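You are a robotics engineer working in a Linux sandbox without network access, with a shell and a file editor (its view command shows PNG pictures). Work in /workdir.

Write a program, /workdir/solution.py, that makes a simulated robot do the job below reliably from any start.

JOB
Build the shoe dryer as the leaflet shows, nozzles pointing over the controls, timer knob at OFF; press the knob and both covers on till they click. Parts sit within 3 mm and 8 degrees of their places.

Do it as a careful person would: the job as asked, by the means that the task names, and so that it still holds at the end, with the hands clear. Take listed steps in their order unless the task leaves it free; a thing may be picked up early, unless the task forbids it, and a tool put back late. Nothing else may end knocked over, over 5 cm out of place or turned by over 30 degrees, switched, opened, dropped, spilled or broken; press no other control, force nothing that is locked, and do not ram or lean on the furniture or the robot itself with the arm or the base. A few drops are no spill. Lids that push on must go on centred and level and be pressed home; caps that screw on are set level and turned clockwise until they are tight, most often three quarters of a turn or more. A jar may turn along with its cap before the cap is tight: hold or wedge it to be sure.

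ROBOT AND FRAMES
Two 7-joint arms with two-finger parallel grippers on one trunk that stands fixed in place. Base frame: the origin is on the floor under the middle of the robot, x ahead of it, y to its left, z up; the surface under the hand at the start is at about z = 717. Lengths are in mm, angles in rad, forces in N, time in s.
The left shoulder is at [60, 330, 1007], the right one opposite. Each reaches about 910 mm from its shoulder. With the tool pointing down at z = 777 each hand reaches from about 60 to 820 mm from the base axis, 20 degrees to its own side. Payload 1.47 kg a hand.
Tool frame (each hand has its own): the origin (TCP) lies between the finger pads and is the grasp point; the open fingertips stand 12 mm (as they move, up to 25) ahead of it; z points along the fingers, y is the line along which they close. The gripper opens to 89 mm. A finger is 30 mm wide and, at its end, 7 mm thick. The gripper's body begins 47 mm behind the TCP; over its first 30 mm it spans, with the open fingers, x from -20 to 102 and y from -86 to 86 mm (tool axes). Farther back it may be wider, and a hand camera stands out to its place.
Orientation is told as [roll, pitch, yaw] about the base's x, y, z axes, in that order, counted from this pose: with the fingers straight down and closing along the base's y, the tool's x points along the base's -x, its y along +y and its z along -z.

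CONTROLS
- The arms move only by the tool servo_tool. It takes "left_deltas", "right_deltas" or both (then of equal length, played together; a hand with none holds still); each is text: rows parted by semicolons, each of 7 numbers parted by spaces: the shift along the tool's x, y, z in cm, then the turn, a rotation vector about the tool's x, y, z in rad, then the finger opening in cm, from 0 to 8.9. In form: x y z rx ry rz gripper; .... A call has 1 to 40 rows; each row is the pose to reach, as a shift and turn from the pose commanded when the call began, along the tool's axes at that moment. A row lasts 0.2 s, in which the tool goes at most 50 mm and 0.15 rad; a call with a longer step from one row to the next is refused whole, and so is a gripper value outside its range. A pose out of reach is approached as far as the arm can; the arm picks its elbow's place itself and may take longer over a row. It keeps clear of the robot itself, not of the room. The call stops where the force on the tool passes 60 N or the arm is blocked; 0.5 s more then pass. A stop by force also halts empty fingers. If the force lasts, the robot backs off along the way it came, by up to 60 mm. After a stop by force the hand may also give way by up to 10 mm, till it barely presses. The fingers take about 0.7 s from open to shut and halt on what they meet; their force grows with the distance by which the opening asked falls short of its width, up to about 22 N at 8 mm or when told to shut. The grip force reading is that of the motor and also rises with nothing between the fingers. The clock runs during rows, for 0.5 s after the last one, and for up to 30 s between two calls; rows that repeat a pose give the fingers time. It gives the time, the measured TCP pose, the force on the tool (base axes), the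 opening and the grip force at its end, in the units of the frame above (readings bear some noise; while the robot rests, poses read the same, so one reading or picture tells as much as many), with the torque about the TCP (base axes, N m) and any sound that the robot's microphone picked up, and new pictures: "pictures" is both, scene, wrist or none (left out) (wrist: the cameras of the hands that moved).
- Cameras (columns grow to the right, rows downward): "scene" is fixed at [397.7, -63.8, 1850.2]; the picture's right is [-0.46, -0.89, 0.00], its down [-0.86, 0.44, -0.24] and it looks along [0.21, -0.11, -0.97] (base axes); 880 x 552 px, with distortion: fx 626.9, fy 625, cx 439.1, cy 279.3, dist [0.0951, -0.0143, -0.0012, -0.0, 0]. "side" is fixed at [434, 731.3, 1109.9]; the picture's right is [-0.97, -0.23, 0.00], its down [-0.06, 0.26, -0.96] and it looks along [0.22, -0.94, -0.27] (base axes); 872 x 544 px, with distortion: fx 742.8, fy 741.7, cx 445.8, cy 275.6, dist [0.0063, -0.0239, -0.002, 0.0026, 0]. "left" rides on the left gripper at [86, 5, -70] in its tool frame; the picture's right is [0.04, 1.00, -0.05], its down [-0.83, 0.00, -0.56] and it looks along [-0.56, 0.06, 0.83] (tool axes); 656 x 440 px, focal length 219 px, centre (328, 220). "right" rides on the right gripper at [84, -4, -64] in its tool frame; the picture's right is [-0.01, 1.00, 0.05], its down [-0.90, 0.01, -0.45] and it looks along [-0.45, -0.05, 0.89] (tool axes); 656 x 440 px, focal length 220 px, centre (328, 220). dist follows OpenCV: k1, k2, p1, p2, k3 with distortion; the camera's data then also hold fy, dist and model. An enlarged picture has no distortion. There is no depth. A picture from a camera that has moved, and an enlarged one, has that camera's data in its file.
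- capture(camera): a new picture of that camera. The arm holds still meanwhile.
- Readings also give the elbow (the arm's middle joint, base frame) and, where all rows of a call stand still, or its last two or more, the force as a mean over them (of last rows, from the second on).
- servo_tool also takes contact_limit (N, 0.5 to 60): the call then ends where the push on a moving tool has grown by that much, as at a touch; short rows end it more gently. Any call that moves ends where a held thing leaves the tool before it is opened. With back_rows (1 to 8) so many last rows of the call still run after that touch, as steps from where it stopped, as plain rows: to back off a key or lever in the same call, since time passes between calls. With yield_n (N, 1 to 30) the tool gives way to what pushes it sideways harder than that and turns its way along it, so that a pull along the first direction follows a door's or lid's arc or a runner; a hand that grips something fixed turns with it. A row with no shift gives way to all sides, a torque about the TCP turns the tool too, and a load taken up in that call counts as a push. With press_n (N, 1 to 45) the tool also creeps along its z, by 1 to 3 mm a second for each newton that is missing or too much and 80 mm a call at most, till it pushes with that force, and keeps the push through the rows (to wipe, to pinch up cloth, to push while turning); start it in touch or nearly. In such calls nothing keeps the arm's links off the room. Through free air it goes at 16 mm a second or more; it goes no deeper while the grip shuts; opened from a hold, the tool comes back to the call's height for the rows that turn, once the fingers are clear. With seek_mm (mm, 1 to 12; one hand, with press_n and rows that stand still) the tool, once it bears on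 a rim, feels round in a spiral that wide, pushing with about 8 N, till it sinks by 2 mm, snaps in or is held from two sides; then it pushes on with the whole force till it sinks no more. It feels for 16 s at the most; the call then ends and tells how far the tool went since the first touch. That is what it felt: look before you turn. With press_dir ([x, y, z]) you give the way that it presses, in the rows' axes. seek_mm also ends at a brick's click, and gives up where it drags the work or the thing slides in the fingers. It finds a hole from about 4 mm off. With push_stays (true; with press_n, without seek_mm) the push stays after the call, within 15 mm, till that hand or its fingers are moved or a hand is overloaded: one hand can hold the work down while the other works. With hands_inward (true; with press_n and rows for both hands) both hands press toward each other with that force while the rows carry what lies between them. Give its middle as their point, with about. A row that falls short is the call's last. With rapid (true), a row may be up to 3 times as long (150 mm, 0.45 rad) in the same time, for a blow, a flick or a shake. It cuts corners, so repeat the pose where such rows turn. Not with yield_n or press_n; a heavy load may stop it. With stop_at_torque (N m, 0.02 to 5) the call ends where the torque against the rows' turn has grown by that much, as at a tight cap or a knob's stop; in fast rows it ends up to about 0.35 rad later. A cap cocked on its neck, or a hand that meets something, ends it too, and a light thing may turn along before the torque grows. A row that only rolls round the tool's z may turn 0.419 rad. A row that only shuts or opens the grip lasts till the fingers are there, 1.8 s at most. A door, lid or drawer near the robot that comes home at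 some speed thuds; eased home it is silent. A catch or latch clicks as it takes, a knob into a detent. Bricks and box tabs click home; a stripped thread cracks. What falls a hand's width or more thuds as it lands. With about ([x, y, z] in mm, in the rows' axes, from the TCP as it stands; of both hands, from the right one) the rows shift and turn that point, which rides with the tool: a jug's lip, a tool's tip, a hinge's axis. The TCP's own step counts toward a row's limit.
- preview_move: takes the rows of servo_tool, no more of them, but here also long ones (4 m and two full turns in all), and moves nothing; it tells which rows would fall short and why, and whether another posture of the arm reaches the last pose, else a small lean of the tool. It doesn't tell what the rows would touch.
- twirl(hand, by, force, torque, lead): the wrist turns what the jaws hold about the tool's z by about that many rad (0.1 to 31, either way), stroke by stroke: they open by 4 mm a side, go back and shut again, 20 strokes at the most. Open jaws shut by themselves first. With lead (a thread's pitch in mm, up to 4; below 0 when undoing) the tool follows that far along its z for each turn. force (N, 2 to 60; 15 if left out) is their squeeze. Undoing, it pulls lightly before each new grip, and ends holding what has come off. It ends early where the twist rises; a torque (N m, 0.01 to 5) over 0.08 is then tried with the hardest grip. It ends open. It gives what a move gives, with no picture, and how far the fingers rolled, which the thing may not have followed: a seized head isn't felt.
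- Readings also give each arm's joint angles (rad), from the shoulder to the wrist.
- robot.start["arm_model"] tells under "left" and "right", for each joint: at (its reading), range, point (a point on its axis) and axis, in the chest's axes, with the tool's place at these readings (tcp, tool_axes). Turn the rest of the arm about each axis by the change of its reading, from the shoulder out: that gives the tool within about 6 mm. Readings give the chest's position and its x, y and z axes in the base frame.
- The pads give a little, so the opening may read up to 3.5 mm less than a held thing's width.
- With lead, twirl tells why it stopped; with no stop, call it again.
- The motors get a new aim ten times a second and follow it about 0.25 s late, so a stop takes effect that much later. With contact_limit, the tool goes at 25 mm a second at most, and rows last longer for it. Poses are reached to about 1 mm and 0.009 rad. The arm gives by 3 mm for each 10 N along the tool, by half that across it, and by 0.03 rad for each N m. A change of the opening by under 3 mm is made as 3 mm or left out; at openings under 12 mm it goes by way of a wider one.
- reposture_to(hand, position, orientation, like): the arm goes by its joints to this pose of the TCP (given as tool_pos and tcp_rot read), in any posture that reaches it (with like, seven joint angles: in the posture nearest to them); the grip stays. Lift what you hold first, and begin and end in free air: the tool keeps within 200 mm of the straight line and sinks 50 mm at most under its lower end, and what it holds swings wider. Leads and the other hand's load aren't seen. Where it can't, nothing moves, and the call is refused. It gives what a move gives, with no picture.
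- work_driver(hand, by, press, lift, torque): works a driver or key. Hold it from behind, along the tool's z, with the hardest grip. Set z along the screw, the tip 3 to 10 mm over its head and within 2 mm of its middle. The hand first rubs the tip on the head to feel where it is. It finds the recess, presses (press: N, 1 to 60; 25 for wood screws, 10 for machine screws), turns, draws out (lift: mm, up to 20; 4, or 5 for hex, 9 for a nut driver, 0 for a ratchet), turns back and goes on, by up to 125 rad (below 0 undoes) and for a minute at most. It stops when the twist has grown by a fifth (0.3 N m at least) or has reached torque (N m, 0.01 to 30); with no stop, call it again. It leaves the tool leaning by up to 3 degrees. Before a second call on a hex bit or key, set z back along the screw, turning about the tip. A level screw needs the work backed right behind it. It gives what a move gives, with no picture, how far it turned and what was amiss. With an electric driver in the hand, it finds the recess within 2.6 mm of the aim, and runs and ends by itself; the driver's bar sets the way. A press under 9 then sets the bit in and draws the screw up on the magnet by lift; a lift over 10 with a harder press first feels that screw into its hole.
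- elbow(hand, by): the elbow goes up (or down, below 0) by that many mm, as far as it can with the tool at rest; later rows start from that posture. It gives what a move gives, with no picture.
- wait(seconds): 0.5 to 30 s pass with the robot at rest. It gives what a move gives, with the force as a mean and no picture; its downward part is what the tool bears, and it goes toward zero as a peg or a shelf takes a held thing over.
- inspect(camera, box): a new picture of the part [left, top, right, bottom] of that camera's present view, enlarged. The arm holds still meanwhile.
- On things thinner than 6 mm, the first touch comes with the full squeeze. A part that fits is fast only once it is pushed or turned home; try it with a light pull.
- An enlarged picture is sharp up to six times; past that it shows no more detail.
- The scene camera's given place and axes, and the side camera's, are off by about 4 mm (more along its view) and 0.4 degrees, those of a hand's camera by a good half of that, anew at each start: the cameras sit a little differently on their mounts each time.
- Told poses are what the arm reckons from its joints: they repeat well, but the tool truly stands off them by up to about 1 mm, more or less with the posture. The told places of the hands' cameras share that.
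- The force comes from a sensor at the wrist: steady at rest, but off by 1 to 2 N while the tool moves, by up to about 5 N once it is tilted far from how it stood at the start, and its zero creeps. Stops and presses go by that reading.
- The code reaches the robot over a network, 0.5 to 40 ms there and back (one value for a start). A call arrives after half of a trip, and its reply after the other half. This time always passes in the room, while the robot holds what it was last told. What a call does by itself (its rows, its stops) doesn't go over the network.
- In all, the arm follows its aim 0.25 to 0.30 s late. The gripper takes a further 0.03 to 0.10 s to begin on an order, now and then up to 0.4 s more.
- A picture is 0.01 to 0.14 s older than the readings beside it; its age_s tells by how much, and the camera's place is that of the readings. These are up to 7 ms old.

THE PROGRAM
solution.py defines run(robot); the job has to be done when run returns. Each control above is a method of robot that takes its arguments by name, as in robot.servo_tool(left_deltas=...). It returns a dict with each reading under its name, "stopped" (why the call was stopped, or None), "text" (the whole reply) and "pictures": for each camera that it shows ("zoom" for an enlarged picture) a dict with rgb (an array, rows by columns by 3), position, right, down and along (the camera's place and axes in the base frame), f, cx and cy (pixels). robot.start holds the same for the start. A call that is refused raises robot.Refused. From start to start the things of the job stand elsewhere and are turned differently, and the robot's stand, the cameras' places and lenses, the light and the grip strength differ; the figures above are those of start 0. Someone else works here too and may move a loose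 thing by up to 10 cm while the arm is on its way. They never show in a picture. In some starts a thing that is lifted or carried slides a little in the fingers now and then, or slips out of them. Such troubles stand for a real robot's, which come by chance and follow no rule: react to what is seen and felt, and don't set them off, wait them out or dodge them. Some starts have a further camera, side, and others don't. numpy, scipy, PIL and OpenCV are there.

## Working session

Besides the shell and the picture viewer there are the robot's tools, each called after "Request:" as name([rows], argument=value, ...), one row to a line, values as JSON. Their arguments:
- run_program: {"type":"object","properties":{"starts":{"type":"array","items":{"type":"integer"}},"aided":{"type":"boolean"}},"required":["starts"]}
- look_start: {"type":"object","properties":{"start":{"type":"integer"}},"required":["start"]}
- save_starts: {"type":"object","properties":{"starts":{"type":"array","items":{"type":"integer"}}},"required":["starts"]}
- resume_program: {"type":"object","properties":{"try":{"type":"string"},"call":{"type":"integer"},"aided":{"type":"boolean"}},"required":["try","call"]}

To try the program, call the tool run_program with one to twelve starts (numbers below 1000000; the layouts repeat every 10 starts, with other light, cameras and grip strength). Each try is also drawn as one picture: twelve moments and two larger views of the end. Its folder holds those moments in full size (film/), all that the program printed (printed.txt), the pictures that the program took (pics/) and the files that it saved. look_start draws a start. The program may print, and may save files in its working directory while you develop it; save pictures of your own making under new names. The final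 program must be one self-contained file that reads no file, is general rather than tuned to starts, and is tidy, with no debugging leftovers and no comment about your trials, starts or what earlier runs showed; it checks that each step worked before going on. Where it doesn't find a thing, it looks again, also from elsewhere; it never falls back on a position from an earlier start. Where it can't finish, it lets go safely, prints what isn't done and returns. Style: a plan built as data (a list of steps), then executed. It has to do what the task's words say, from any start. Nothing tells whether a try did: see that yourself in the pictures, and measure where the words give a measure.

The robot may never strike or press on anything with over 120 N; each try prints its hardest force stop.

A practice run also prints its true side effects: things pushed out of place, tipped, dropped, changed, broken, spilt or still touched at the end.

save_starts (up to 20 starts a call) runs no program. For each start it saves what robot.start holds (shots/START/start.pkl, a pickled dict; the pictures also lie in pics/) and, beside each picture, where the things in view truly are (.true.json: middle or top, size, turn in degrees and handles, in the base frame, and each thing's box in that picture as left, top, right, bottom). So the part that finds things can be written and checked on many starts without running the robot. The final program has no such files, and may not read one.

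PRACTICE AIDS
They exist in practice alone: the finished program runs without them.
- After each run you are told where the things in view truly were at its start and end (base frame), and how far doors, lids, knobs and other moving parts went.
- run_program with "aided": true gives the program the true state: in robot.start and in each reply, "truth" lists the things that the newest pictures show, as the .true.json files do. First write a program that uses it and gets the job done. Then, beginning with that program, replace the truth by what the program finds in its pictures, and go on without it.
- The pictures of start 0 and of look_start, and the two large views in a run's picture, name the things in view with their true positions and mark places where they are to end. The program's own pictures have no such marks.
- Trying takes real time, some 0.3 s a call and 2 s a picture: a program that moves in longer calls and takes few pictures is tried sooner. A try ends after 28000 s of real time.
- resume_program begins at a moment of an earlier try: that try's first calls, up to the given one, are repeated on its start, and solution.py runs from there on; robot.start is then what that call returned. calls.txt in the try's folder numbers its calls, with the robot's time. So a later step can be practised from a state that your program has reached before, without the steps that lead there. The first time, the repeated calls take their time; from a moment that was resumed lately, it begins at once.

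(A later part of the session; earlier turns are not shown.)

View /workdir/v/a.png

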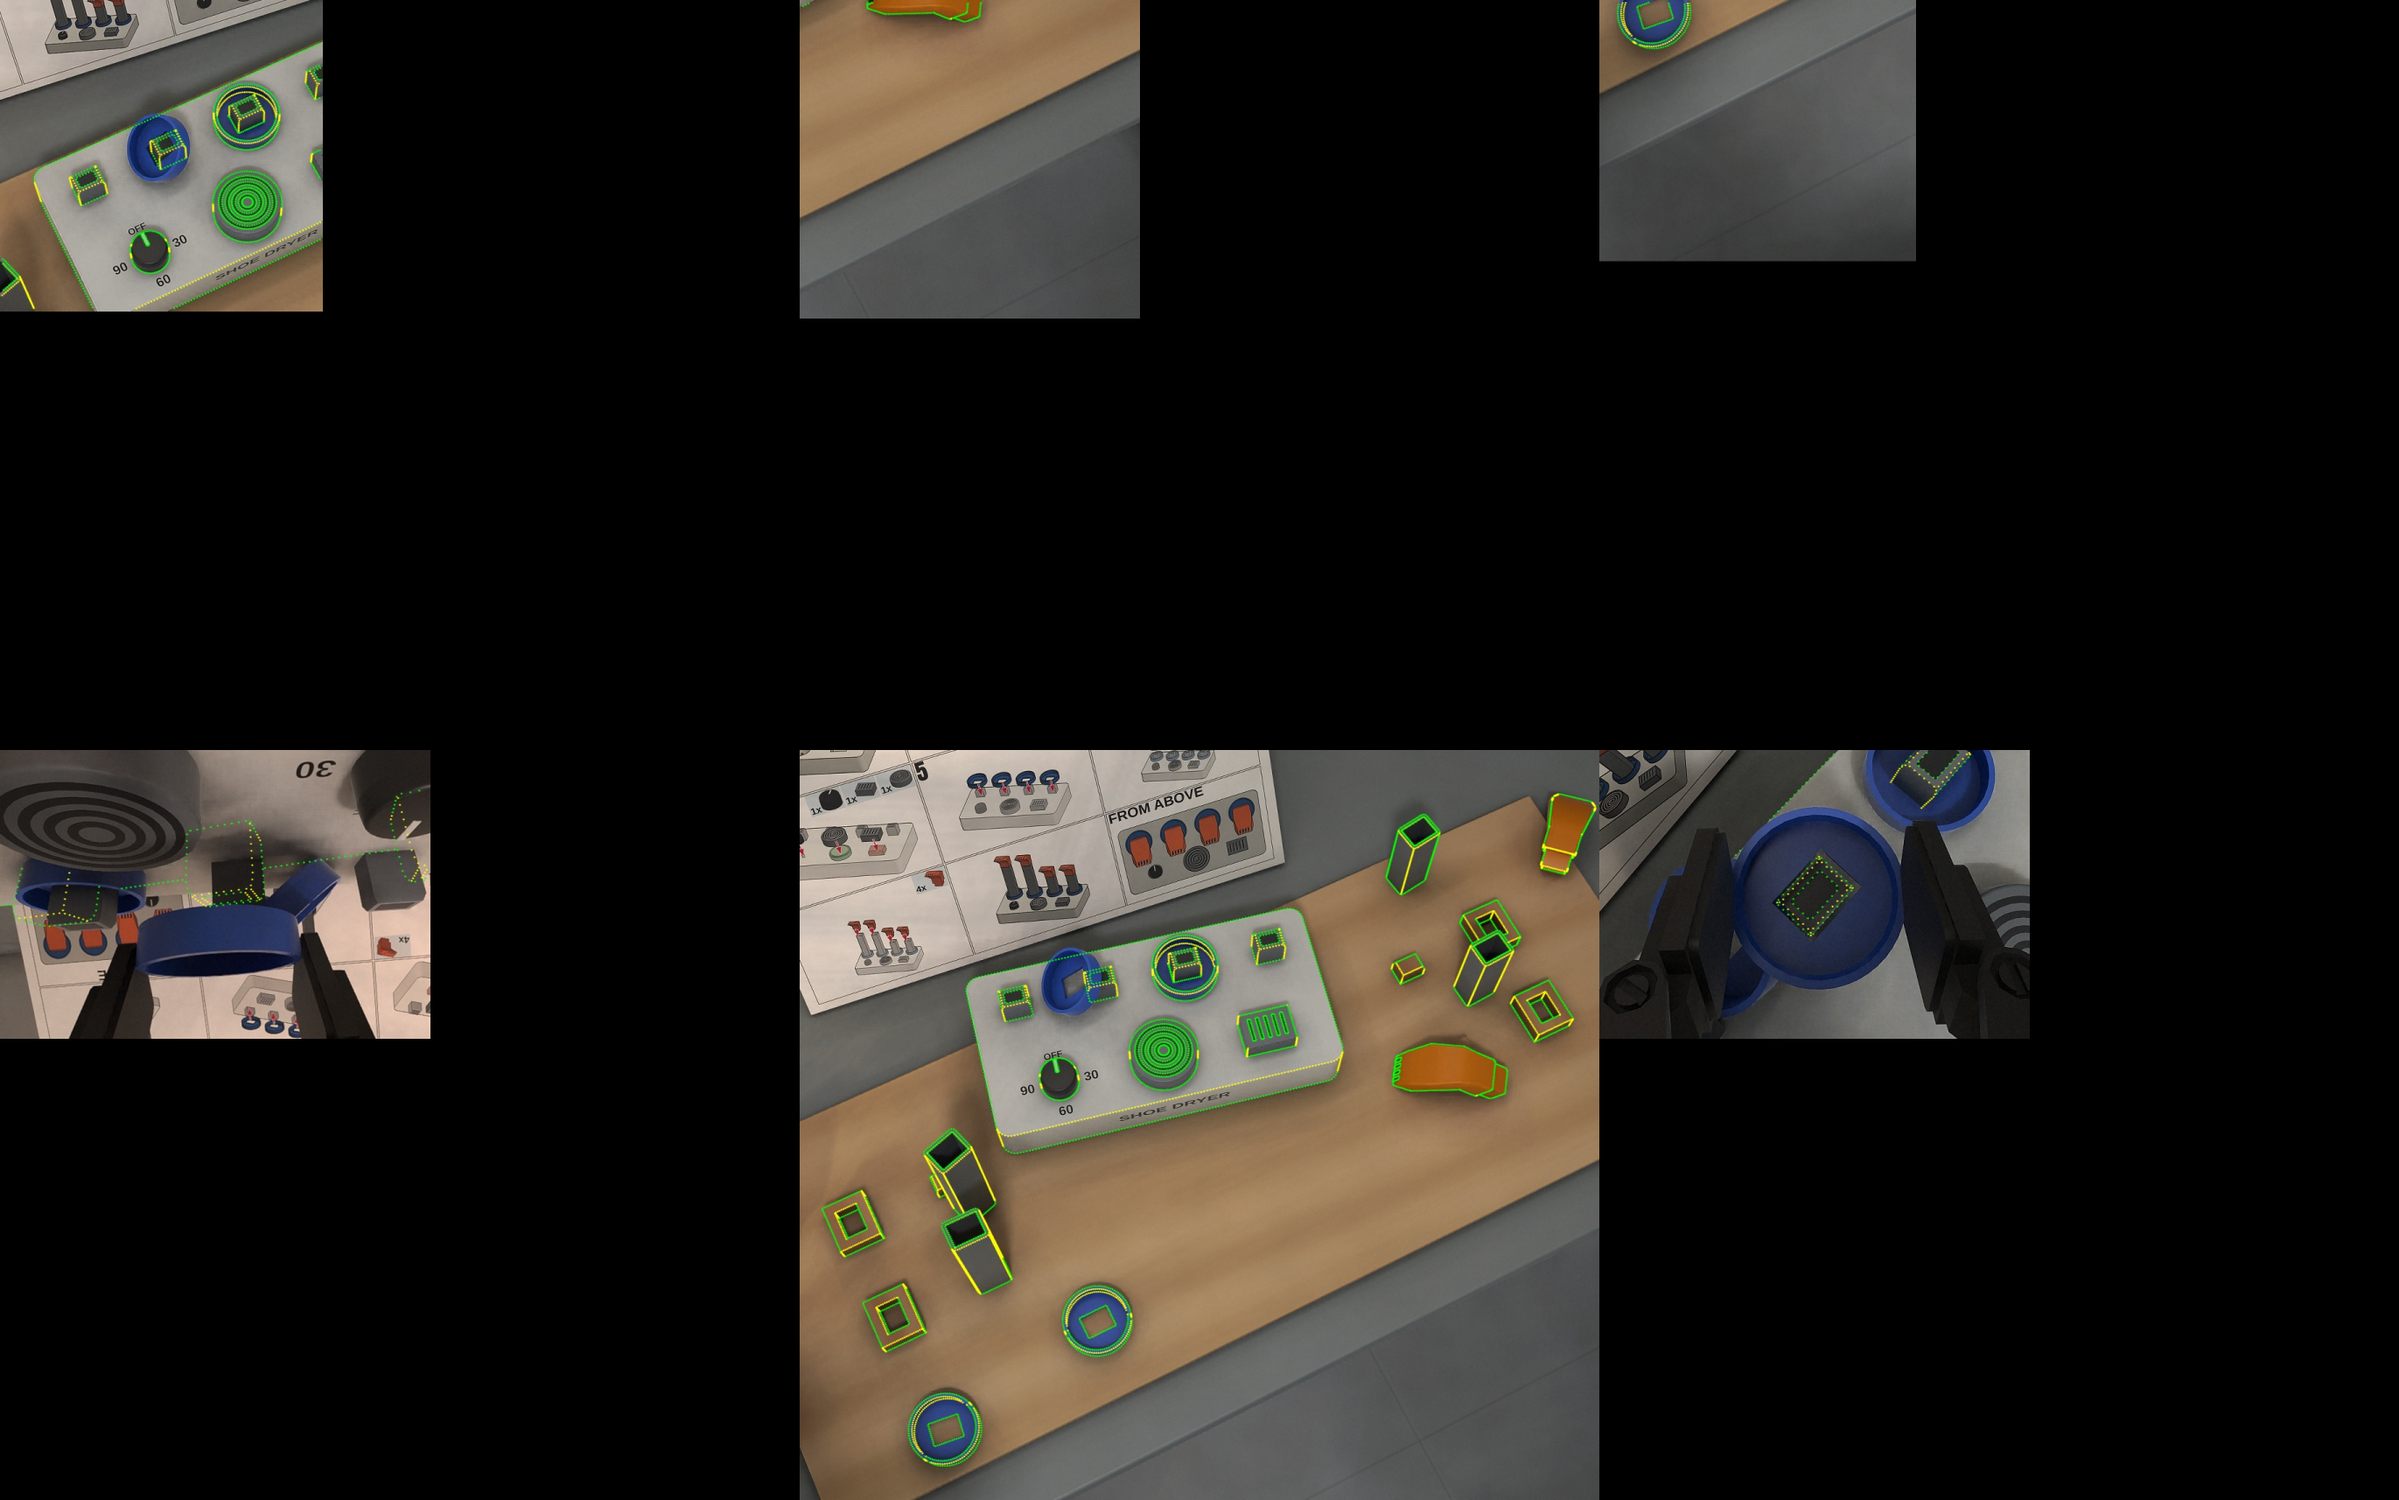

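```bash
cd /workdir; cat src/g_search.py src/d_edges.py
```

```text
# ======================================================================================
# Finding parts in a picture
# ======================================================================================

EDGE_DIRECTIONS = 8
CELL = 1.5      # grid of the search


class Palette:
    """Tells the kit's colours apart for one camera, judged by the white base and the wooden board."""

    def __init__(self, photos, deck, board):
        def usual(points):
            pixels = [(photo, photo.project(points[photo.open_to(points)]).astype(int)) for photo in photos]
            return np.median(np.vstack([photo.rgb[at[:, 1], at[:, 0]] for photo, at in pixels]), 0)

        spread = np.array(list(itertools.product(np.linspace(-0.9, 0.9, 40), np.linspace(-0.9, 0.9, 20), [0])))
        bare = apply(board.pose, spread * [*board.half, 0])
        self.white = usual(apply(deck.pose, spread * [*deck.half, 0]))
        self.wood = hues(usual(bare[deck.beyond(bare).max(1) > 25]), self.white)

    def masks(self, rgb):
        red, blue, light = hues(rgb, self.white)
        warmth = (red - blue) / (self.wood[0] - self.wood[1])
        masks = {"red": red > self.wood[0] + 0.2, "blue": blue - red > 0.5, "green": (red < -0.1) & (blue < -0.06)}
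        dull = ~np.any(list(masks.values()), 0)
        plain = dull & (warmth < 0.5)
        return masks | {"wood": (warmth > 0.5) & (red < self.wood[0] + 0.3), "grey": plain, "white": plain & (light > -0.25),
                        "black": dull & (light < self.wood[2] - np.where(plain, 0.2, 0.5))}


def from_above(photo, region, grain):
    """The picture as the same camera would take it looking straight down on this level region."""
    flat = copy.copy(photo)
    flat.pose = pose(photo.eye, region.pose[:3, :3] * [1, -1, -1])
    flat.f = (photo.eye[2] - region.z) / grain
    flat.size = 2 * np.ceil(region.half / grain).astype(int)
    flat.centre = flat.size / 2 - flat.local(region.pose[:3, 3])[:2] / grain
    before, after = (np.array([[v.f, 0, v.centre[0]], [0, v.f, v.centre[1]], [0, 0, 1]]) for v in (photo, flat))
    warp = after @ flat.pose[:3, :3].T @ photo.pose[:3, :3] @ inv(before)
    flat.rgb = cv2.warpPerspective(photo.rgb, warp, tuple(flat.size), borderMode=cv2.BORDER_REPLICATE)
    flat._blurred = {}
    return flat


def silhouette(view, shape, T):
    mask = np.zeros(view.size[::-1], np.uint8)
    triangles = apply(T, shape.triangles)
    for triangle in np.clip(view.project(triangles[(view.local(triangles)[..., 2] > 1).any(1)]), -2e4, 2e4):
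        cv2.fillConvexPoly(mask, triangle.round().astype(np.int32), 1)
    return mask.astype(bool)


def credit(bench, kind, fit, photo):
    """How far a find is to be believed: by its edges, its colour, how much of it shows, and earlier looks."""
    points = apply(fit.pose, kind.shape.skin[::2])
    showing = photo.open_to(points, bench.bodies())
    if kind.colour in ("grey", "black"):
        backdrops = [thing.body for thing in bench.known() if thing.kind.colour in ("grey", "black")]
        showing &= photo.open_to(2 * points - photo.eye, backdrops)
    if not showing.any():
        return 0.0
    at = photo.project(points[showing]).round().astype(int)
    coloured = photo.palette.masks(photo.blurred(0.8)[at[:, 1], at[:, 0]])[kind.colour].mean()
    refuted = sum(kind is other and length(points.mean(0) - place) < 20 for other, place in bench.phantoms)
    edges = fit.support - 0.5 * max(fit.support - fit.weakest - 0.12, 0)
    return (edges * min(1, coloured + 0.3) * min(1, showing.mean() + (0.35 if kind.grips else 0.7))
            - 0.08 * refuted - 0.05 * (not kind.lies_as_usual(fit.pose)))


def overlap(body, other):
    """The share of one body's skin that lies on or in the other."""
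    (shape, T), (other_shape, other_T) = body, other
    into = inv(other_T) @ T
    if length(apply(into, shape.middle) - other_shape.middle) > shape.radius + other_shape.radius:
        return 0.0
    points = apply(into, shape.skin[::3])
    distance, nearest = cKDTree(other_shape.skin).query(points, k=3)
    depth = np.sum((other_shape.skin[nearest] - points[:, None]) * other_shape.skin_normals[nearest], 2)
    alike = np.sum(shape.skin_normals[::3] @ into[:3, :3].T * other_shape.skin_normals[nearest[:, 0]], 1) > 0.5
    return np.mean((depth.min(1) > 1.5) | (alike & (distance[:, 0] < 4)))


class Search:
    """Tries a kind's outlines all over a region of one picture."""

    def __init__(self, bench, photo, region):
        self.bench, self.region = bench, region
        fine = from_above(photo, region, CELL / 2)
        self.view = from_above(photo, region, CELL)
        self.view.centre, self.view.size = fine.centre / 2, fine.size // 2
        image = fine.blurred(0.8)
        masks = photo.palette.masks(image)
        hidden = ~photo.shows(photo.project(fine.on_level(np.indices(fine.size).T, region.z)))
        hidden |= ~fine.rgb.any(2)
        for screen in photo.screens + bench.screens:
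            hidden |= silhouette(fine, *screen)
        for thing in bench.known():
            hidden |= silhouette(fine, *thing.body) & masks[thing.kind.colour]
        hidden = cv2.dilate(hidden.astype(np.uint8), disc(5)).astype(bool)
        tones = np.log(image + 18) @ OPPONENT.T
        dx, dy = (cv2.Sobel(tones, -1, *order, scale=0.2) for order in ((1, 0), (0, 1)))
        angles = np.arange(EDGE_DIRECTIONS) * np.pi / EDGE_DIRECTIONS
        rises = [length(dy * np.float32(np.cos(a)) - dx * np.float32(np.sin(a))) for a in angles]
        self.edges = []
        for k, rise in enumerate(rises):
            strength = np.maximum(rise - 1.5 * rises[k - EDGE_DIRECTIONS // 2], 0) * ~hidden
            clearness = cv2.GaussianBlur(cv2.dilate(strength ** 2 / (strength ** 2 + 0.05 ** 2), disc(5)), (0, 0), 1)
            self.edges.append(clearness[::2, ::2])
        self.edges, self.hidden = np.array(self.edges), hidden[::2, ::2]
        self.masks = {colour: (mask & ~hidden)[::2, ::2].astype(np.float32) for colour, mask in masks.items()}

    def guesses(self, kind, rests):
        """Poses at which the kind may lie, the likeliest first."""
        shape, view, coloured = kind.shape, self.view, self.masks[kind.colour]
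        layers = np.maximum([*(self.edges - 0.4 * self.edges.mean(0)), coloured], 0.45 * self.hidden).astype(np.float32)
        layers, span = np.pad(layers, ((0, 0), (0, 80), (0, 80))), int(1.6 * shape.radius / CELL)
        lively = self.edges.max(0) * cv2.dilate(coloured, disc(3))
        cells = pixels_of(cv2.blur(lively, (span, span)) > min(0.05, 1.7 / span))
        spots = view.on_level(cells, self.region.z)
        found = []
        for rest in rests:
            height = apply(rest, shape.corners)[:, 2].max()
            patch = np.clip(7 * (view.eye[2] - self.region.z) / height, 25, 160)
            patches = np.unique(np.floor(spots[:, :2] / patch), axis=0, return_inverse=True)[1].ravel()
            for number in np.unique(patches):
                here, middle = cells[patches == number], spots[patches == number].mean(0)
                for yaw in self.yaws(kind, rest):
                    T = pose(middle) @ spin(yaw) @ rest
                    scores = self.scores(layers, shape, T, here - view.project(middle))
                    for _ in range(2):
                        best = scores.argmax()
                        found.append((scores[best], shifted(T, view.on_level(here[best], self.region.z) - middle)))
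                        scores = scores * (length(here - here[best]) > 25 / CELL)
        guesses, nearby = [], pixels_of(disc(9)) - 4
        for score, T in sorted(found, key=lambda item: -item[0])[:300]:
            T = self.bench.laid(shape, T, view.eye)
            rivals = [other for other in guesses if length(apply(other, shape.middle) - apply(T, shape.middle)) < 18]
            if score > 0.3 and len(rivals) < 3 and all(gap(T, other)[1] > 0.4 for other in rivals):
                guesses.append(T)
                middle = apply(T, shape.middle)
                best = nearby[self.scores(layers, shape, T, nearby).argmax()]
                yield shifted(T, view.on_level(view.project(middle) + best, middle[2]) - middle)

    def yaws(self, kind, rest):
        upright = abs(rest[2, 2]) > 0.99
        period = 2 * np.pi / (kind.turns if upright or "tube" in kind.name else 1)
        if not kind.grips:
            return heading(self.bench.board.pose[:, 0]) + np.array([0, np.pi / 2])
        reach = length(apply(rest, kind.shape.corners)[:, :2]).max()
        return np.linspace(0, period, int(np.ceil(period / max(6 / reach, 0.15) - 0.3)), endpoint=False)

    def scores(self, layers, shape, T, shifts):
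        index, trust = shape.lines_seen(apply(inv(T), self.view.eye))
        index = index[np.searchsorted(np.cumsum(trust), np.linspace(0, 0.999, 70) * trust.sum())]
        points = apply(T, np.vstack([shape.points[index], shape.skin[:30]]))
        pixels = self.view.project(points)
        along = self.view.project(points[:70] + shape.tangents[index] @ T[:3, :3].T) - pixels[:70]
        layer = np.r_[np.round(heading(along.T) * EDGE_DIRECTIONS / np.pi) % EDGE_DIRECTIONS, [EDGE_DIRECTIONS] * 30]
        steps = np.array([1, layers.shape[2]])
        offsets = np.round(pixels + shifts[0]) @ steps + layer * layers[0].size
        values = layers.take(offsets.astype(int)[:, None] + (np.round(shifts - shifts[0]) @ steps).astype(int), mode="clip")
        return values[:70].mean(0) * np.minimum(values[70:].mean(0) + 0.2, 1)


def rest_spring(shift=8.0, lift=4.0, tilt=10.0, yaw=20.0):
    return spring((shift, shift, lift), (tilt, tilt, yaw))


def fit_part(kind, T, photos, others, stiffness=None, reaches=(4, 3, 2, 1.5, 1, 0.7)):
    """Fits a part in these photos; a round one is also turned till its slot or mark fits."""
    shape, stiffness = kind.shape, rest_spring() if stiffness is None else stiffness
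    crops = [crop for photo in photos if (crop := photo.crop(apply(T, shape.corners), 12 + 2 * reaches[0], 0.2))]
    others = [(s, P) for s, P in others if length(apply(P, s.middle) - T[:3, 3]) < s.radius + 200]
    fit = fit_shape(shape, T, crops, stiffness, others, reaches)
    if kind.is_round and kind.turns < 24 and fit.support < 0.9:
        turns = np.arange(0, 2 * np.pi / kind.turns, min(0.2, 1.3 / kind.turns))
        supports = [marks_support(shape, fit.pose @ spin(angle), crops, others) for angle in turns]
        if max(supports) > supports[0] + 5:
            best = fit.pose @ spin(turns[np.argmax(supports)])
            fit = max(fit, fit_shape(shape, best, crops, stiffness, others, (2, 1.5, 1, 0.7)), key=lambda f: f.support)
    return fit


def marks_support(shape, T, photos, others):
    """How much length of those lines of a round part that move as it turns lies on edges."""
    moving = np.abs(np.sum(unit(shape.points * [1, 1, 0]) * shape.tangents, 1)) > 0.2
    lines = [photo.lines_of(shape, T, others) for photo in photos]
    fit = edge_support(shape, T, photos, [(index[moving[index]], trust[moving[index]]) for index, trust in lines], 1.2)
    return fit.support * fit.seen * (fit.seen > 15)


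def fit_from_around(kind, T, photos, others, stiffness):
    """Like fit_part, but also from starts a little aside, as one edge is easily taken for the next."""
    best = Fit(T, -1.0)
    for offset in sorted(itertools.product((0, 3.5, -3.5), (0, 3.5, -3.5), [0]), key=length):
        if best.support < 0.85:
            fit = fit_part(kind, shifted(T, offset), photos, others, stiffness)
            best = fit if fit.support > best.support + 0.02 else best
    return best


def fit_at_rest(bench, kind, T, photo, but=(), fitter=fit_part):
    """One camera tells height and tilt poorly, so those of T are kept unless others fit clearly better."""
    others = bench.bodies(but)
    fit = fitter(kind, T, [photo], others, rest_spring(lift=0.2, tilt=0.3, yaw=20 if kind.grips else 1))
    if kind.grips and fit.support < 0.88:
        free = fit_part(kind, T, [photo], others)
        if free.support > fit.support + 0.05:
            sight = photo.eye - free.pose[:3, 3]
            fit, fit.pose = free, shifted(free.pose, sight * bench.sunk(kind.shape, free.pose) / sight[2])
    return fit


def find_missing(bench, photo, region, things, least=0.0):
    """Looks in this region of the photo for those of the things whose place is not known."""
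    search = None
    kinds = list(dict.fromkeys(thing.kind for thing in things))
    for unusual, kind in itertools.product((False, True), kinds):
        missing = [thing for thing in things if thing.kind is kind and thing.pose is None]
        if not missing:
            continue
        search = search or Search(bench, photo, region)
        guesses = (T for T in search.guesses(kind, kind.rests[:None if unusual else len(kind.usual)])
                   if bench.has_room_for(kind, T))
        fits = [fit_at_rest(bench, kind, T, photo) for T in itertools.islice(guesses, 4 * len(missing) + 4)]
        if unusual:
            fits += [fit_at_rest(bench, kind, fit.pose, photo, fitter=fit_from_around) for fit in fits
                     if credit(bench, kind, fit, photo) > 0.4]
        credits = [credit(bench, kind, fit, photo) for fit in fits]
        enough = max(least, 0.7 if not unusual else 0.55 if kind.grips else 0.63)
        for belief, fit in sorted(zip(credits, fits), key=lambda pair: (0.45 - pair[0]) * np.sqrt(pair[1].seen)):
            if belief > 0.45 and bench.has_room_for(kind, fit.pose) and (unusual or not missing or belief < 0.75): log('     found', kind.name, unusual, len(missing), belief, fit.support, fit.seen, show(fit.pose))  #DEV
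            if missing and belief > enough and bench.has_room_for(kind, fit.pose):
                missing.pop().pose, search = fit.pose, None


# ======================================================================================
# Fitting shapes to the edges in pictures
# ======================================================================================

OPPONENT = np.array([[0.33, 0.34, 0.33], [1.3, -1.3, 0.0], [0.55, 0.55, -1.1]], np.float32)


class Photo(View):
    """A view prepared for edge search. Screens are (shape, pose) pairs that block the sight.

    Pure black stands for places that the picture does not cover.
    """

    def __init__(self, picture, correction=None, screens=(), error=0.2, palette=None):
        super().__init__(picture, correction)
        self.screens, self.error, self.palette = list(screens), error, palette
        self._blurred = {}

    def crop(self, points, margin=0.0, grain=0.0):
        """The part round these points, with pixels of at least this size; None if it is out of view."""
        points = points[self.local(points)[:, 2] > 20]
        if not len(points):
            return None
        own = self.grain(points.mean(0))
        pixels = self.project(points)
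        low, high = np.clip([pixels.min(0) - margin / own, pixels.max(0) + margin / own], 0, self.size).astype(int)
        shrink = min(1.0, own / max(grain, 1e-6))
        if (high - low).min() * shrink < 12:
            return None
        part = copy.copy(self)
        part.rgb = cv2.resize(self.rgb[low[1]:high[1], low[0]:high[0]], None, None, shrink, shrink, cv2.INTER_AREA)
        part.f, part.centre = self.f * shrink, (self.centre - low + 0.5) * shrink - 0.5
        part.size, part._blurred = np.array(part.rgb.shape[1::-1]), {}
        return part

    def blurred(self, sigma):
        level = max(0, int(round(2 * np.log2(max(sigma, 0.1) / 0.8))))
        if level not in self._blurred:
            self._blurred[level] = cv2.GaussianBlur(self.rgb.astype(np.float32), (0, 0), 0.8 * 2 ** (level / 2))
        return self._blurred[level]

    def open_to(self, points, others=()):
        """Which points lie in the picture with nothing known before them."""
        pixels = self.project(points)
        clear = self.shows(pixels, 3) & (self.local(points)[:, 2] > 10)
        clear[clear] = self.rgb[tuple(pixels[clear, ::-1].astype(int).T)].any(1)
        for shape, T in [*self.screens, *others]:
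            back = inv(T)
            clear[clear] = ~shape.hides(apply(back, self.eye), apply(back, points[clear]))
        return clear

    def lines_of(self, shape, T, others=()):
        index, trust = shape.lines_seen(apply(inv(T), self.eye))
        clear = self.open_to(apply(T, shape.points[index]), others)
        return index[clear], trust[clear]

    def match(self, shape, T, index, reach):
        """For each line point, the nearest good edge within reach (mm).

        Gives the normal of the plane through the eye and that edge, and the edge's clearness.
        """
        points, tangents = apply(T, shape.points[index]), shape.tangents[index] @ T[:3, :3].T
        pixels = self.project(points)
        along = unit(self.project(points + 0.1 * tangents) - pixels)
        across = along[:, ::-1] * [1, -1]
        aside = unit(np.cross(points - self.eye, tangents))
        per_mm = np.abs(np.sum((self.project(points + aside) - pixels) * across, 1))
        step = np.maximum(reach * per_mm / 8, 0.3)
        sigma = max(0.8, 0.8 * np.median(step))
        slots = np.arange(-9, 10)
        centres = pixels[:, None] + (step[:, None] * slots)[..., None] * across[:, None]
        image = self.blurred(sigma)

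        def tone(ahead, beside):
            at = (centres + sigma * (ahead * along + beside * across)[:, None]).astype(np.float32)
            return cv2.remap(image, at, None, cv2.INTER_LINEAR, borderMode=cv2.BORDER_REPLICATE)

        a, b, c, d = tone(1.5, 1), tone(-1.5, 1), tone(1.5, -1), tone(-1.5, -1)
        level = (a + d).mean(1, keepdims=True) / 2 + 18
        rise, drift = (a + b - c - d) / (2 * level) @ OPPONENT.T, (a + c - b - d) / (3 * level) @ OPPONENT.T
        strength = np.maximum(length(rise) - length(drift), 0)
        strength *= shape.shade[index, None] * rise[..., 0] >= 0
        before, here, after = strength[:, :-2], strength[:, 1:-1], strength[:, 2:]
        clearness = here ** 2 / (here ** 2 + 0.035 ** 2) * ((here >= before) & (here > after))
        best = np.argmax(clearness * here ** 0.35 * np.exp(-0.5 * (slots[1:-1] / 5.5) ** 2), 1)
        rows = np.arange(len(index))
        before, here, after = before[rows, best], here[rows, best], after[rows, best]
        fine = np.clip((after - before) / np.maximum(2 * (2 * here - before - after), 1e-6), -0.5, 0.5)
        found = pixels + ((slots[1:-1][best] + fine) * step)[:, None] * across
        return unit(np.cross(self.rays(found), tangents)), clearness[rows, best]

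    def grain(self, point):
        """The size of a pixel at this point."""
        return self.local(point)[2] / self.f


@dataclass
class Fit:
    pose: np.ndarray
    support: float = 0.0    # share of the lines in sight that lie on an edge
    weakest: float = 0.0    # that share among the lines of the direction in which it is least
    seen: float = 0.0       # length of the lines in sight
    doubt: float = np.inf   # standard error of the place, in its worst direction


def nudged(T, step, about):
    return shifted(turned(T, step[3:], about), step[:3])


def edge_support(shape, T, photos, lines, least_slack=0.55):
    good, total = np.zeros((2, 1 + len(BALL)))
    for photo, (index, trust) in zip(photos, lines):
        if len(index):
            slack = max(least_slack, 1.1 * photo.grain(T[:3, 3]), photo.error)
            planes, clearness = photo.match(shape, T, index, 1.8 * slack)
            miss = np.sum(planes * (apply(T, shape.points[index]) - photo.eye), 1)
            ways = unit(np.cross(BALL, apply(T, shape.middle) - photo.eye))
            weights = np.vstack([trust, trust * (ways @ planes.T) ** 4])
            good += weights @ (clearness / (1 + (miss / slack) ** 4))
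            total += weights.sum(1)
    shares = good / np.maximum(total, 1.0)
    return Fit(T, shares[0], shares.min(), total[0] * shape.spacing)


def fit_shape(shape, T, photos, stiffness, others=(), reaches=(4, 2.5, 1.5, 1, 0.7), prior=None):
    """Moves the pose T till the shape's lines lie on the photos' edges.

    A spring of this 6 x 6 stiffness (shift of the middle, then turn) ties it to the prior.
    """
    prior = T if prior is None else prior
    lines, lines_at, information = None, T, stiffness
    for reach in reaches:
        if lines is None or np.dot(gap(T, lines_at), (1, 40)) > 2:
            lines, lines_at = [photo.lines_of(shape, T, others) for photo in photos], T
        found = [(shape.points[index], trust, *photo.match(shape, T, index, reach), photo)
                 for photo, (index, trust) in zip(photos, lines) if len(index)]
        if not found:
            break
        own = np.vstack([f[0] for f in found])
        planes = np.vstack([f[2] for f in found])
        levels = np.concatenate([f[2] @ f[4].eye for f in found])
        noise = np.concatenate([np.full(len(f[0]), np.hypot(f[4].error, 0.5 * f[4].grain(T[:3, 3]))) for f in found])
        trust = np.concatenate([f[1] * f[3] for f in found]) * shape.spacing / 8 / noise ** 2
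        for width in (0.6, 0.4, 0.3):
            points, middle = apply(T, own), apply(T, shape.middle)
            miss = np.sum(planes * points, 1) - levels
            weight = trust / (1 + (miss / np.maximum(width * reach, 1.5 * noise)) ** 2) ** 2 / max(1, reach) ** 2
            slope = np.hstack([planes, np.cross(points - middle, planes)])
            strain = np.r_[middle - apply(prior, shape.middle), rotvec(T[:3, :3] @ prior[:3, :3].T)]
            information = slope.T @ (slope * weight[:, None]) + stiffness
            T = nudged(T, -np.linalg.solve(information, slope.T @ (weight * miss) + stiffness @ strain), middle)
    if lines is None or np.dot(gap(T, lines_at), (1, 40)) > 1:
        lines = [photo.lines_of(shape, T, others) for photo in photos]
    fit = edge_support(shape, T, photos, lines)
    fit.doubt = np.sqrt(np.linalg.eigvalsh(np.linalg.inv(information)[:3, :3]).max())
    return fit


def spring(shift, turn, axes=np.eye(3)):
    """Stiffness for these standard errors (mm, degrees) along and about the given axes."""
    frame = np.kron(np.eye(2), axes)
    errors = np.r_[np.broadcast_to(shift, 3), np.radians(np.broadcast_to(turn, 3))]
    return frame @ np.diag(errors ** -2.0) @ frame.T
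```

```bash
cd /workdir; cat src/h_room.py
```

```text
# ======================================================================================
# What stands where, and the ways between
# ======================================================================================

class Bench:
    """What is known of the work place."""

    def __init__(self, arms, board):
        self.arms, self.board = arms, board
        self.things, self.base = [], None
        self.screens = []                       # (shape, pose) of what hides parts but is none
        self.clutter = np.zeros((0, 3))         # points on things that are no part of the job
        self.open_ends = np.zeros(2, bool)      # whether the room was seen to go on beyond each end of the board
        self.phantoms = []                      # (kind, place) where a closer look showed nothing
        self.mishaps = []                       # tool poses of the moves that failed since the last step was done
        (long, wide), ahead = board.half, board.pose
        self.unexplored = [Slab(ahead @ pose(place), np.array(half)) for *place, half in [
            (0, 0, 170, (long + 300, wide + 60)), (0, wide + 230, 300, (long + 300, 200)),
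            (long + 170, 0, 320, (150, wide + 20)), (-long - 170, 0, 320, (150, wide + 20))]]

    @property
    def table(self):
        return self.board.z - BOARD_THICKNESS

    @property
    def deck(self):
        return Slab(self.base.pose, BASE_SIZE * self.base.kind.scale / 2)

    def laid(self, shape, T, eye):
        """From a rest on the board's plane to the true one on the same line of sight.

        That may be on the base, on the table, or tipped over the board's edge.
        """
        middle, corners = apply(T, shape.middle), apply(T, shape.corners)
        if self.deck.beyond(middle).max() < 0:
            T = shifted(T, Z * (self.deck.z - self.board.z))
        elif (beyond := self.board.beyond(middle)).max() > 0:
            outward = self.board.pose[:3, beyond.argmax()]
            outward = outward * np.sign(outward @ (middle - self.board.pose[:3, 3]))
            edge = np.r_[middle[:2], self.board.z] - beyond.max() * outward
            foot = (corners[corners[:, 2] < self.board.z + 1] - edge) @ outward
            tipped = turned(T, np.cross(Z, outward) * BOARD_THICKNESS / max(foot.max(), 15), edge)
            T = tipped if foot.min() < -1 else shifted(T, -Z * BOARD_THICKNESS)
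        now = apply(T, shape.middle)
        return shifted(T, eye + (middle - eye) * (now - eye)[2] / (middle - eye)[2] - now)

    def above_floor(self, points):
        """How far points are from the table, the board and the base's body."""
        free = np.minimum(points[..., 2] - self.table, self.board.distance(points))
        if self.base:
            scale = self.base.kind.scale
            in_well = scale * WELL_WIDTH / 2 - length(apply(inv(self.base.pose), points)[..., :2] - np.multiply(WELL, scale))
            free = np.minimum(free, np.maximum(self.deck.distance(points), in_well))
        return free

    def sunk(self, shape, T):
        """How deep a shape at this pose reaches into the board or the table."""
        corners = apply(T, shape.corners)
        return -np.minimum(corners[:, 2] - self.table, self.board.distance(corners)).min(initial=0)

    def known(self, but=()):
        return [thing for thing in self.things if thing.pose is not None and thing not in but]

    def bodies(self, but=()):
        return [thing.body for thing in self.known(but)]

    def loose(self):
        return [thing for thing in self.things if thing.kind.grips and not thing.fitted]

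    def move_base(self, T):
        """The base has been pushed; what stands on it has gone along."""
        change, deck = T @ inv(self.base.pose), self.deck
        for thing in self.known():
            if thing.fitted or deck.beyond(thing.middle).max() < 0:
                thing.pose = change @ thing.pose

    def has_room_for(self, kind, T):
        middle = apply(T, kind.shape.middle)
        if not kind.grips and (self.board.beyond(middle).max() > -10 or any(
                length((thing.middle - middle)[:2]) < 18 for thing in self.known() if thing.kind.name != "nozzle")):
            return False
        return all(overlap((kind.shape, T), body) < 0.25 for body in self.bodies())

    def note_leaflet(self, points):
        """The largest upright sheet among these points hides what its pictures would be taken for."""
        along = apply(inv(self.board.pose), points)[:, 0]
        self.open_ends = np.array([np.sum(sign * along > self.board.half[0] + 600) > 300 for sign in (-1, 1)])
        clusters = clusters_of(self.raised(points))
        if clusters and np.ptp((sheet := sheet_among(max(clusters, key=len)))[:, 2]) > 150:
            self.screens = [(Shape([hull(sheet)], spacing=0), np.eye(4))]

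    def raised(self, points):
        height, beyond = points[:, 2] - self.table, self.board.beyond(points).max(1)
        points = points[(height > np.where(beyond > 15, 16, 40)) & (height < 500) & (beyond < 400)]
        return points[thin_out(points, 4.0)]

    def note_clutter(self, points):
        """What stands up from the table and is no known thing has to be kept clear of, down to the table."""
        points = self.raised(points)
        known = cKDTree(np.vstack([apply(T, shape.cloud) for shape, T in self.bodies()]))
        skins = []
        for cluster in clusters_of(points[known.query(points)[0] > 16], reach=20, least=40):
            solid = Shape([hull(np.vstack([cluster, cluster * [1, 1, 0] + Z * self.table]))], spacing=0)
            skins.append(solid.scatter(10.0)[0])
            log('clutter', len(cluster), apply(inv(self.board.pose), cluster).min(0).round(), apply(inv(self.board.pose), cluster).max(0).round())  #DEV
        self.clutter, self.unexplored = np.vstack([np.zeros((0, 3)), *skins]), []


class Room:
    """What one arm has to keep clear of."""

    def __init__(self, bench, arm, but=()):
        self.bench, self.arm = bench, arm
        points = np.vstack([np.zeros((0, 3))] + [apply(T, shape.cloud) for shape, T in bench.bodies(but)])
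        other = next(a for a in bench.arms if a is not arm)
        centres, radii = other.balls(other.home[None], 30)
        clouds = [(points[bench.above_floor(points) > 1], 0), (bench.clutter, 12), (centres[0, radii > 10], 55)]
        self.trees = [(cKDTree(cloud, balanced_tree=False), margin) for cloud, margin in clouds if len(cloud)]
        self.along = bench.board.pose[:3, 0]
        centres, radii = arm.balls(arm.home[None], 30)
        free = [(centres[0] @ self.along, radii + 30), (bench.board.corners() @ self.along, 150)]
        free += [(thing.middle @ self.along, 85) for thing in bench.known()]
        self.walls = np.array([min(np.min(at - room) for at, room in free), max(np.max(at + room) for at, room in free)])
        self.walls += bench.open_ends * [-200, 200]

    def clearance(self, centres, radii, enough=14.0):
        """The free space round each ball, up to enough; the floor is left out."""
        radii = np.broadcast_to(radii, centres.shape[:-1])
        along = centres @ self.along
        free = np.min([along - self.walls[0], self.walls[1] - along,
                       *(slab.distance(centres) for slab in self.bench.unexplored)], 0)
        for tree, margin in self.trees:
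            near = length(np.clip(centres, tree.mins, tree.maxes) - centres) < radii + margin + enough
            for group in (near & (radii <= 15), near & (radii > 15)):
                if group.any():
                    found = tree.query(centres[group], distance_upper_bound=radii[group].max() + margin + enough)[0]
                    free[group] = np.minimum(free[group], found - margin)
        return np.minimum(free - radii, enough)

    def freedom(self, poses, opening, load=None):
        """The least free space round the hand at each pose. The load is points in the tool frame."""
        centres, radii = self.arm.balls(poses, opening)
        if load is not None:
            carried = np.einsum("nij,pj->npi", poses[:, :3, :3], load) + poses[:, None, :3, 3]
            centres, radii = np.hstack([centres, carried]), np.r_[radii, np.ones(len(load))]
        return np.minimum(self.clearance(centres, radii), self.bench.above_floor(centres) - radii).min(1)

    def route(self, start, goal, opening, load=None):
        """Tool poses along a clear way; None if there is none."""
        if way := self.hop(start, goal, opening, load):
            return way
        out, into = (self.way_out(T, opening, load) for T in (start, goal))
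        drawn_back = [self.arm.at_ease(heading(T[:3, 3] - self.arm.shoulder)) for T in (start, goal)]
        for stops in ([], drawn_back[:1], drawn_back[1:], drawn_back):
            hops = [self.hop(A, B, opening, load) for A, B in itertools.pairwise([out, *stops, into])]
            if all(hops):
                return [*stroke(start, out, 10), *itertools.chain(*hops), *stroke(into, goal, 10)]
        return None

    def way_out(self, T, opening, load):
        """The roomiest pose close by that is reached on a straight way which gets no tighter."""
        shifts = np.vstack([BALL, -T[:3, 2]])[:, None] * np.arange(0, 81, 5)[:, None]
        poses = shifted(np.tile(T, (shifts[..., 0].size, 1, 1)), shifts.reshape(-1, 3))
        free = np.where(np.isfinite(self.arm.strain(poses, 1.5)), self.freedom(poses, opening, load), -99).reshape(len(shifts), -1)
        reached = np.cumprod(free > min(free[0, 0], 5) - 0.7, 1)
        return poses[np.argmax(99 * reached + free + 0.05 * shifts[..., 2] - 0.01 * length(shifts))]

    def hop(self, start, goal, opening, load):
        """Tool poses along a low, clear way that goes up, across and down; None if there is none."""
        ends = np.array([start[:3, 3], goal[:3, 3]])
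        inward = unit((self.arm.shoulder - ends) * [1, 1, 0])
        spare = np.maximum(length((ends - self.arm.shoulder)[:, :2]) - 560, 0)
        at_ends = np.minimum(self.freedom(np.array([start, goal]), opening, load), 3) - 4
        detours = sorted(itertools.product((0, 25, 50, 80, 115, 155, 200, 260), (0, 35, 80, 140, 220)),
                         key=lambda detour: detour[0] + 0.7 * detour[1])
        tight = None
        for rise, pull in detours:
            stops = [start, *(shifted(end, way * min(pull, most) + Z * max(0, ends[:, 2].min() + rise - end[2, 3]))
                              for end, way, most in zip((start, goal), inward, spare)), goal]
            for laps in (0, 1, -1):
                legs = [leg for leg in zip(stops, stops[1:], (0, 2 * np.pi * laps, 0))
                        if leg[0] is stops[1] or gap(*leg[:2])[0] > 0.01]
                poses = np.vstack([stroke(A, B, 14, 0.1, extra) for A, B, extra in legs])
                if np.isinf(self.arm.strain(poses, leeway=1.0)[2:]).any():
                    continue
                needed = np.min(at_ends + 0.25 * length(poses[:, None, :3, 3] - ends), 1)
                for part in (slice(1, None, 4), slice(None)):
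                    free = self.freedom(poses[part], opening, load)
                    margin = free[free < needed[part]].min(initial=np.inf)
                    if margin < (12 if tight else 4):
                        break
                else:
                    tight = [T for A, B, extra in legs for T in stroke(A, B, extra_yaw=extra)]
                    if margin >= 12:
                        return tight
                break
        return tight

    def viewpoints(self, target, distances, sight, opening, bonus):
        """Free tool poses from which the hand's camera sees the target, the best first.

        The sight is the line of sight in the tool frame; the bonus rates lines of sight and rotations.
        """
        arm = self.arm
        azimuth = heading(target - arm.shoulder)
        leans = [np.zeros(3)] + [-angle * rot(Z * (azimuth + aside))[:, 1]
                                 for angle in (0.3, 0.6, 0.85) for aside in (-1.6, -0.8, 0, 0.8, 1.6)]
        turns = np.array([rot(lean) @ rot(Z * yaw) @ TOOL_DOWN for lean in leans for yaw in np.arange(12) * np.pi / 6])
        away = np.repeat(distances, len(turns))
        poses = np.tile(np.eye(4), (len(away), 1, 1))
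        poses[:, :3, :3] = turns = np.tile(turns, (len(distances), 1, 1))
        sights = turns @ sight
        poses[:, :3, 3] = target - away[:, None] * sights - turns @ arm.mount[:3, 3]
        cost = arm.strain(poses) + away / 150 + 0.3 * np.abs(arm.posture(poses)["roll"]) - bonus(sights, turns)
        bodies = [(shape, inv(T)) for shape, T in self.bench.bodies() if length(apply(T, shape.middle) - target) > 20]
        for k in np.argsort(cost)[:np.isfinite(cost).sum()]:
            eye, near = target - away[k] * sights[k], target - 15 * sights[k]
            if self.freedom(poses[k:k + 1], opening)[0] >= 13 and not any(
                    shape.hides(apply(back, eye), apply(back, [near]))[0] for shape, back in bodies):
                yield poses[k]


def travel(bench, arm, goal, opening=None):
    """Takes the tool to the goal by a clear way, with the other arm at rest."""
    if goal is not arm.home:
        rest(bench, [other for other in bench.arms if other is not arm])
    cloud = arm.load and arm.load.kind.shape.cloud
    load = apply(arm.load_pose, cloud[thin_out(cloud, 6.0)]) if arm.load else None
    way = Room(bench, arm, (arm.load,)).route(arm.aim, goal, arm.opening if opening is None else opening, load)
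    if stop := arm.cruise(way, opening) if way else "there is no clear way":
        raise Trouble(f"the {arm.side} hand did not get there: {stop}")


def rest(bench, arms):
    for arm in arms:
        if gap(arm.pose, arm.home)[0] > 15:
            travel(bench, arm, arm.home, 30)
```

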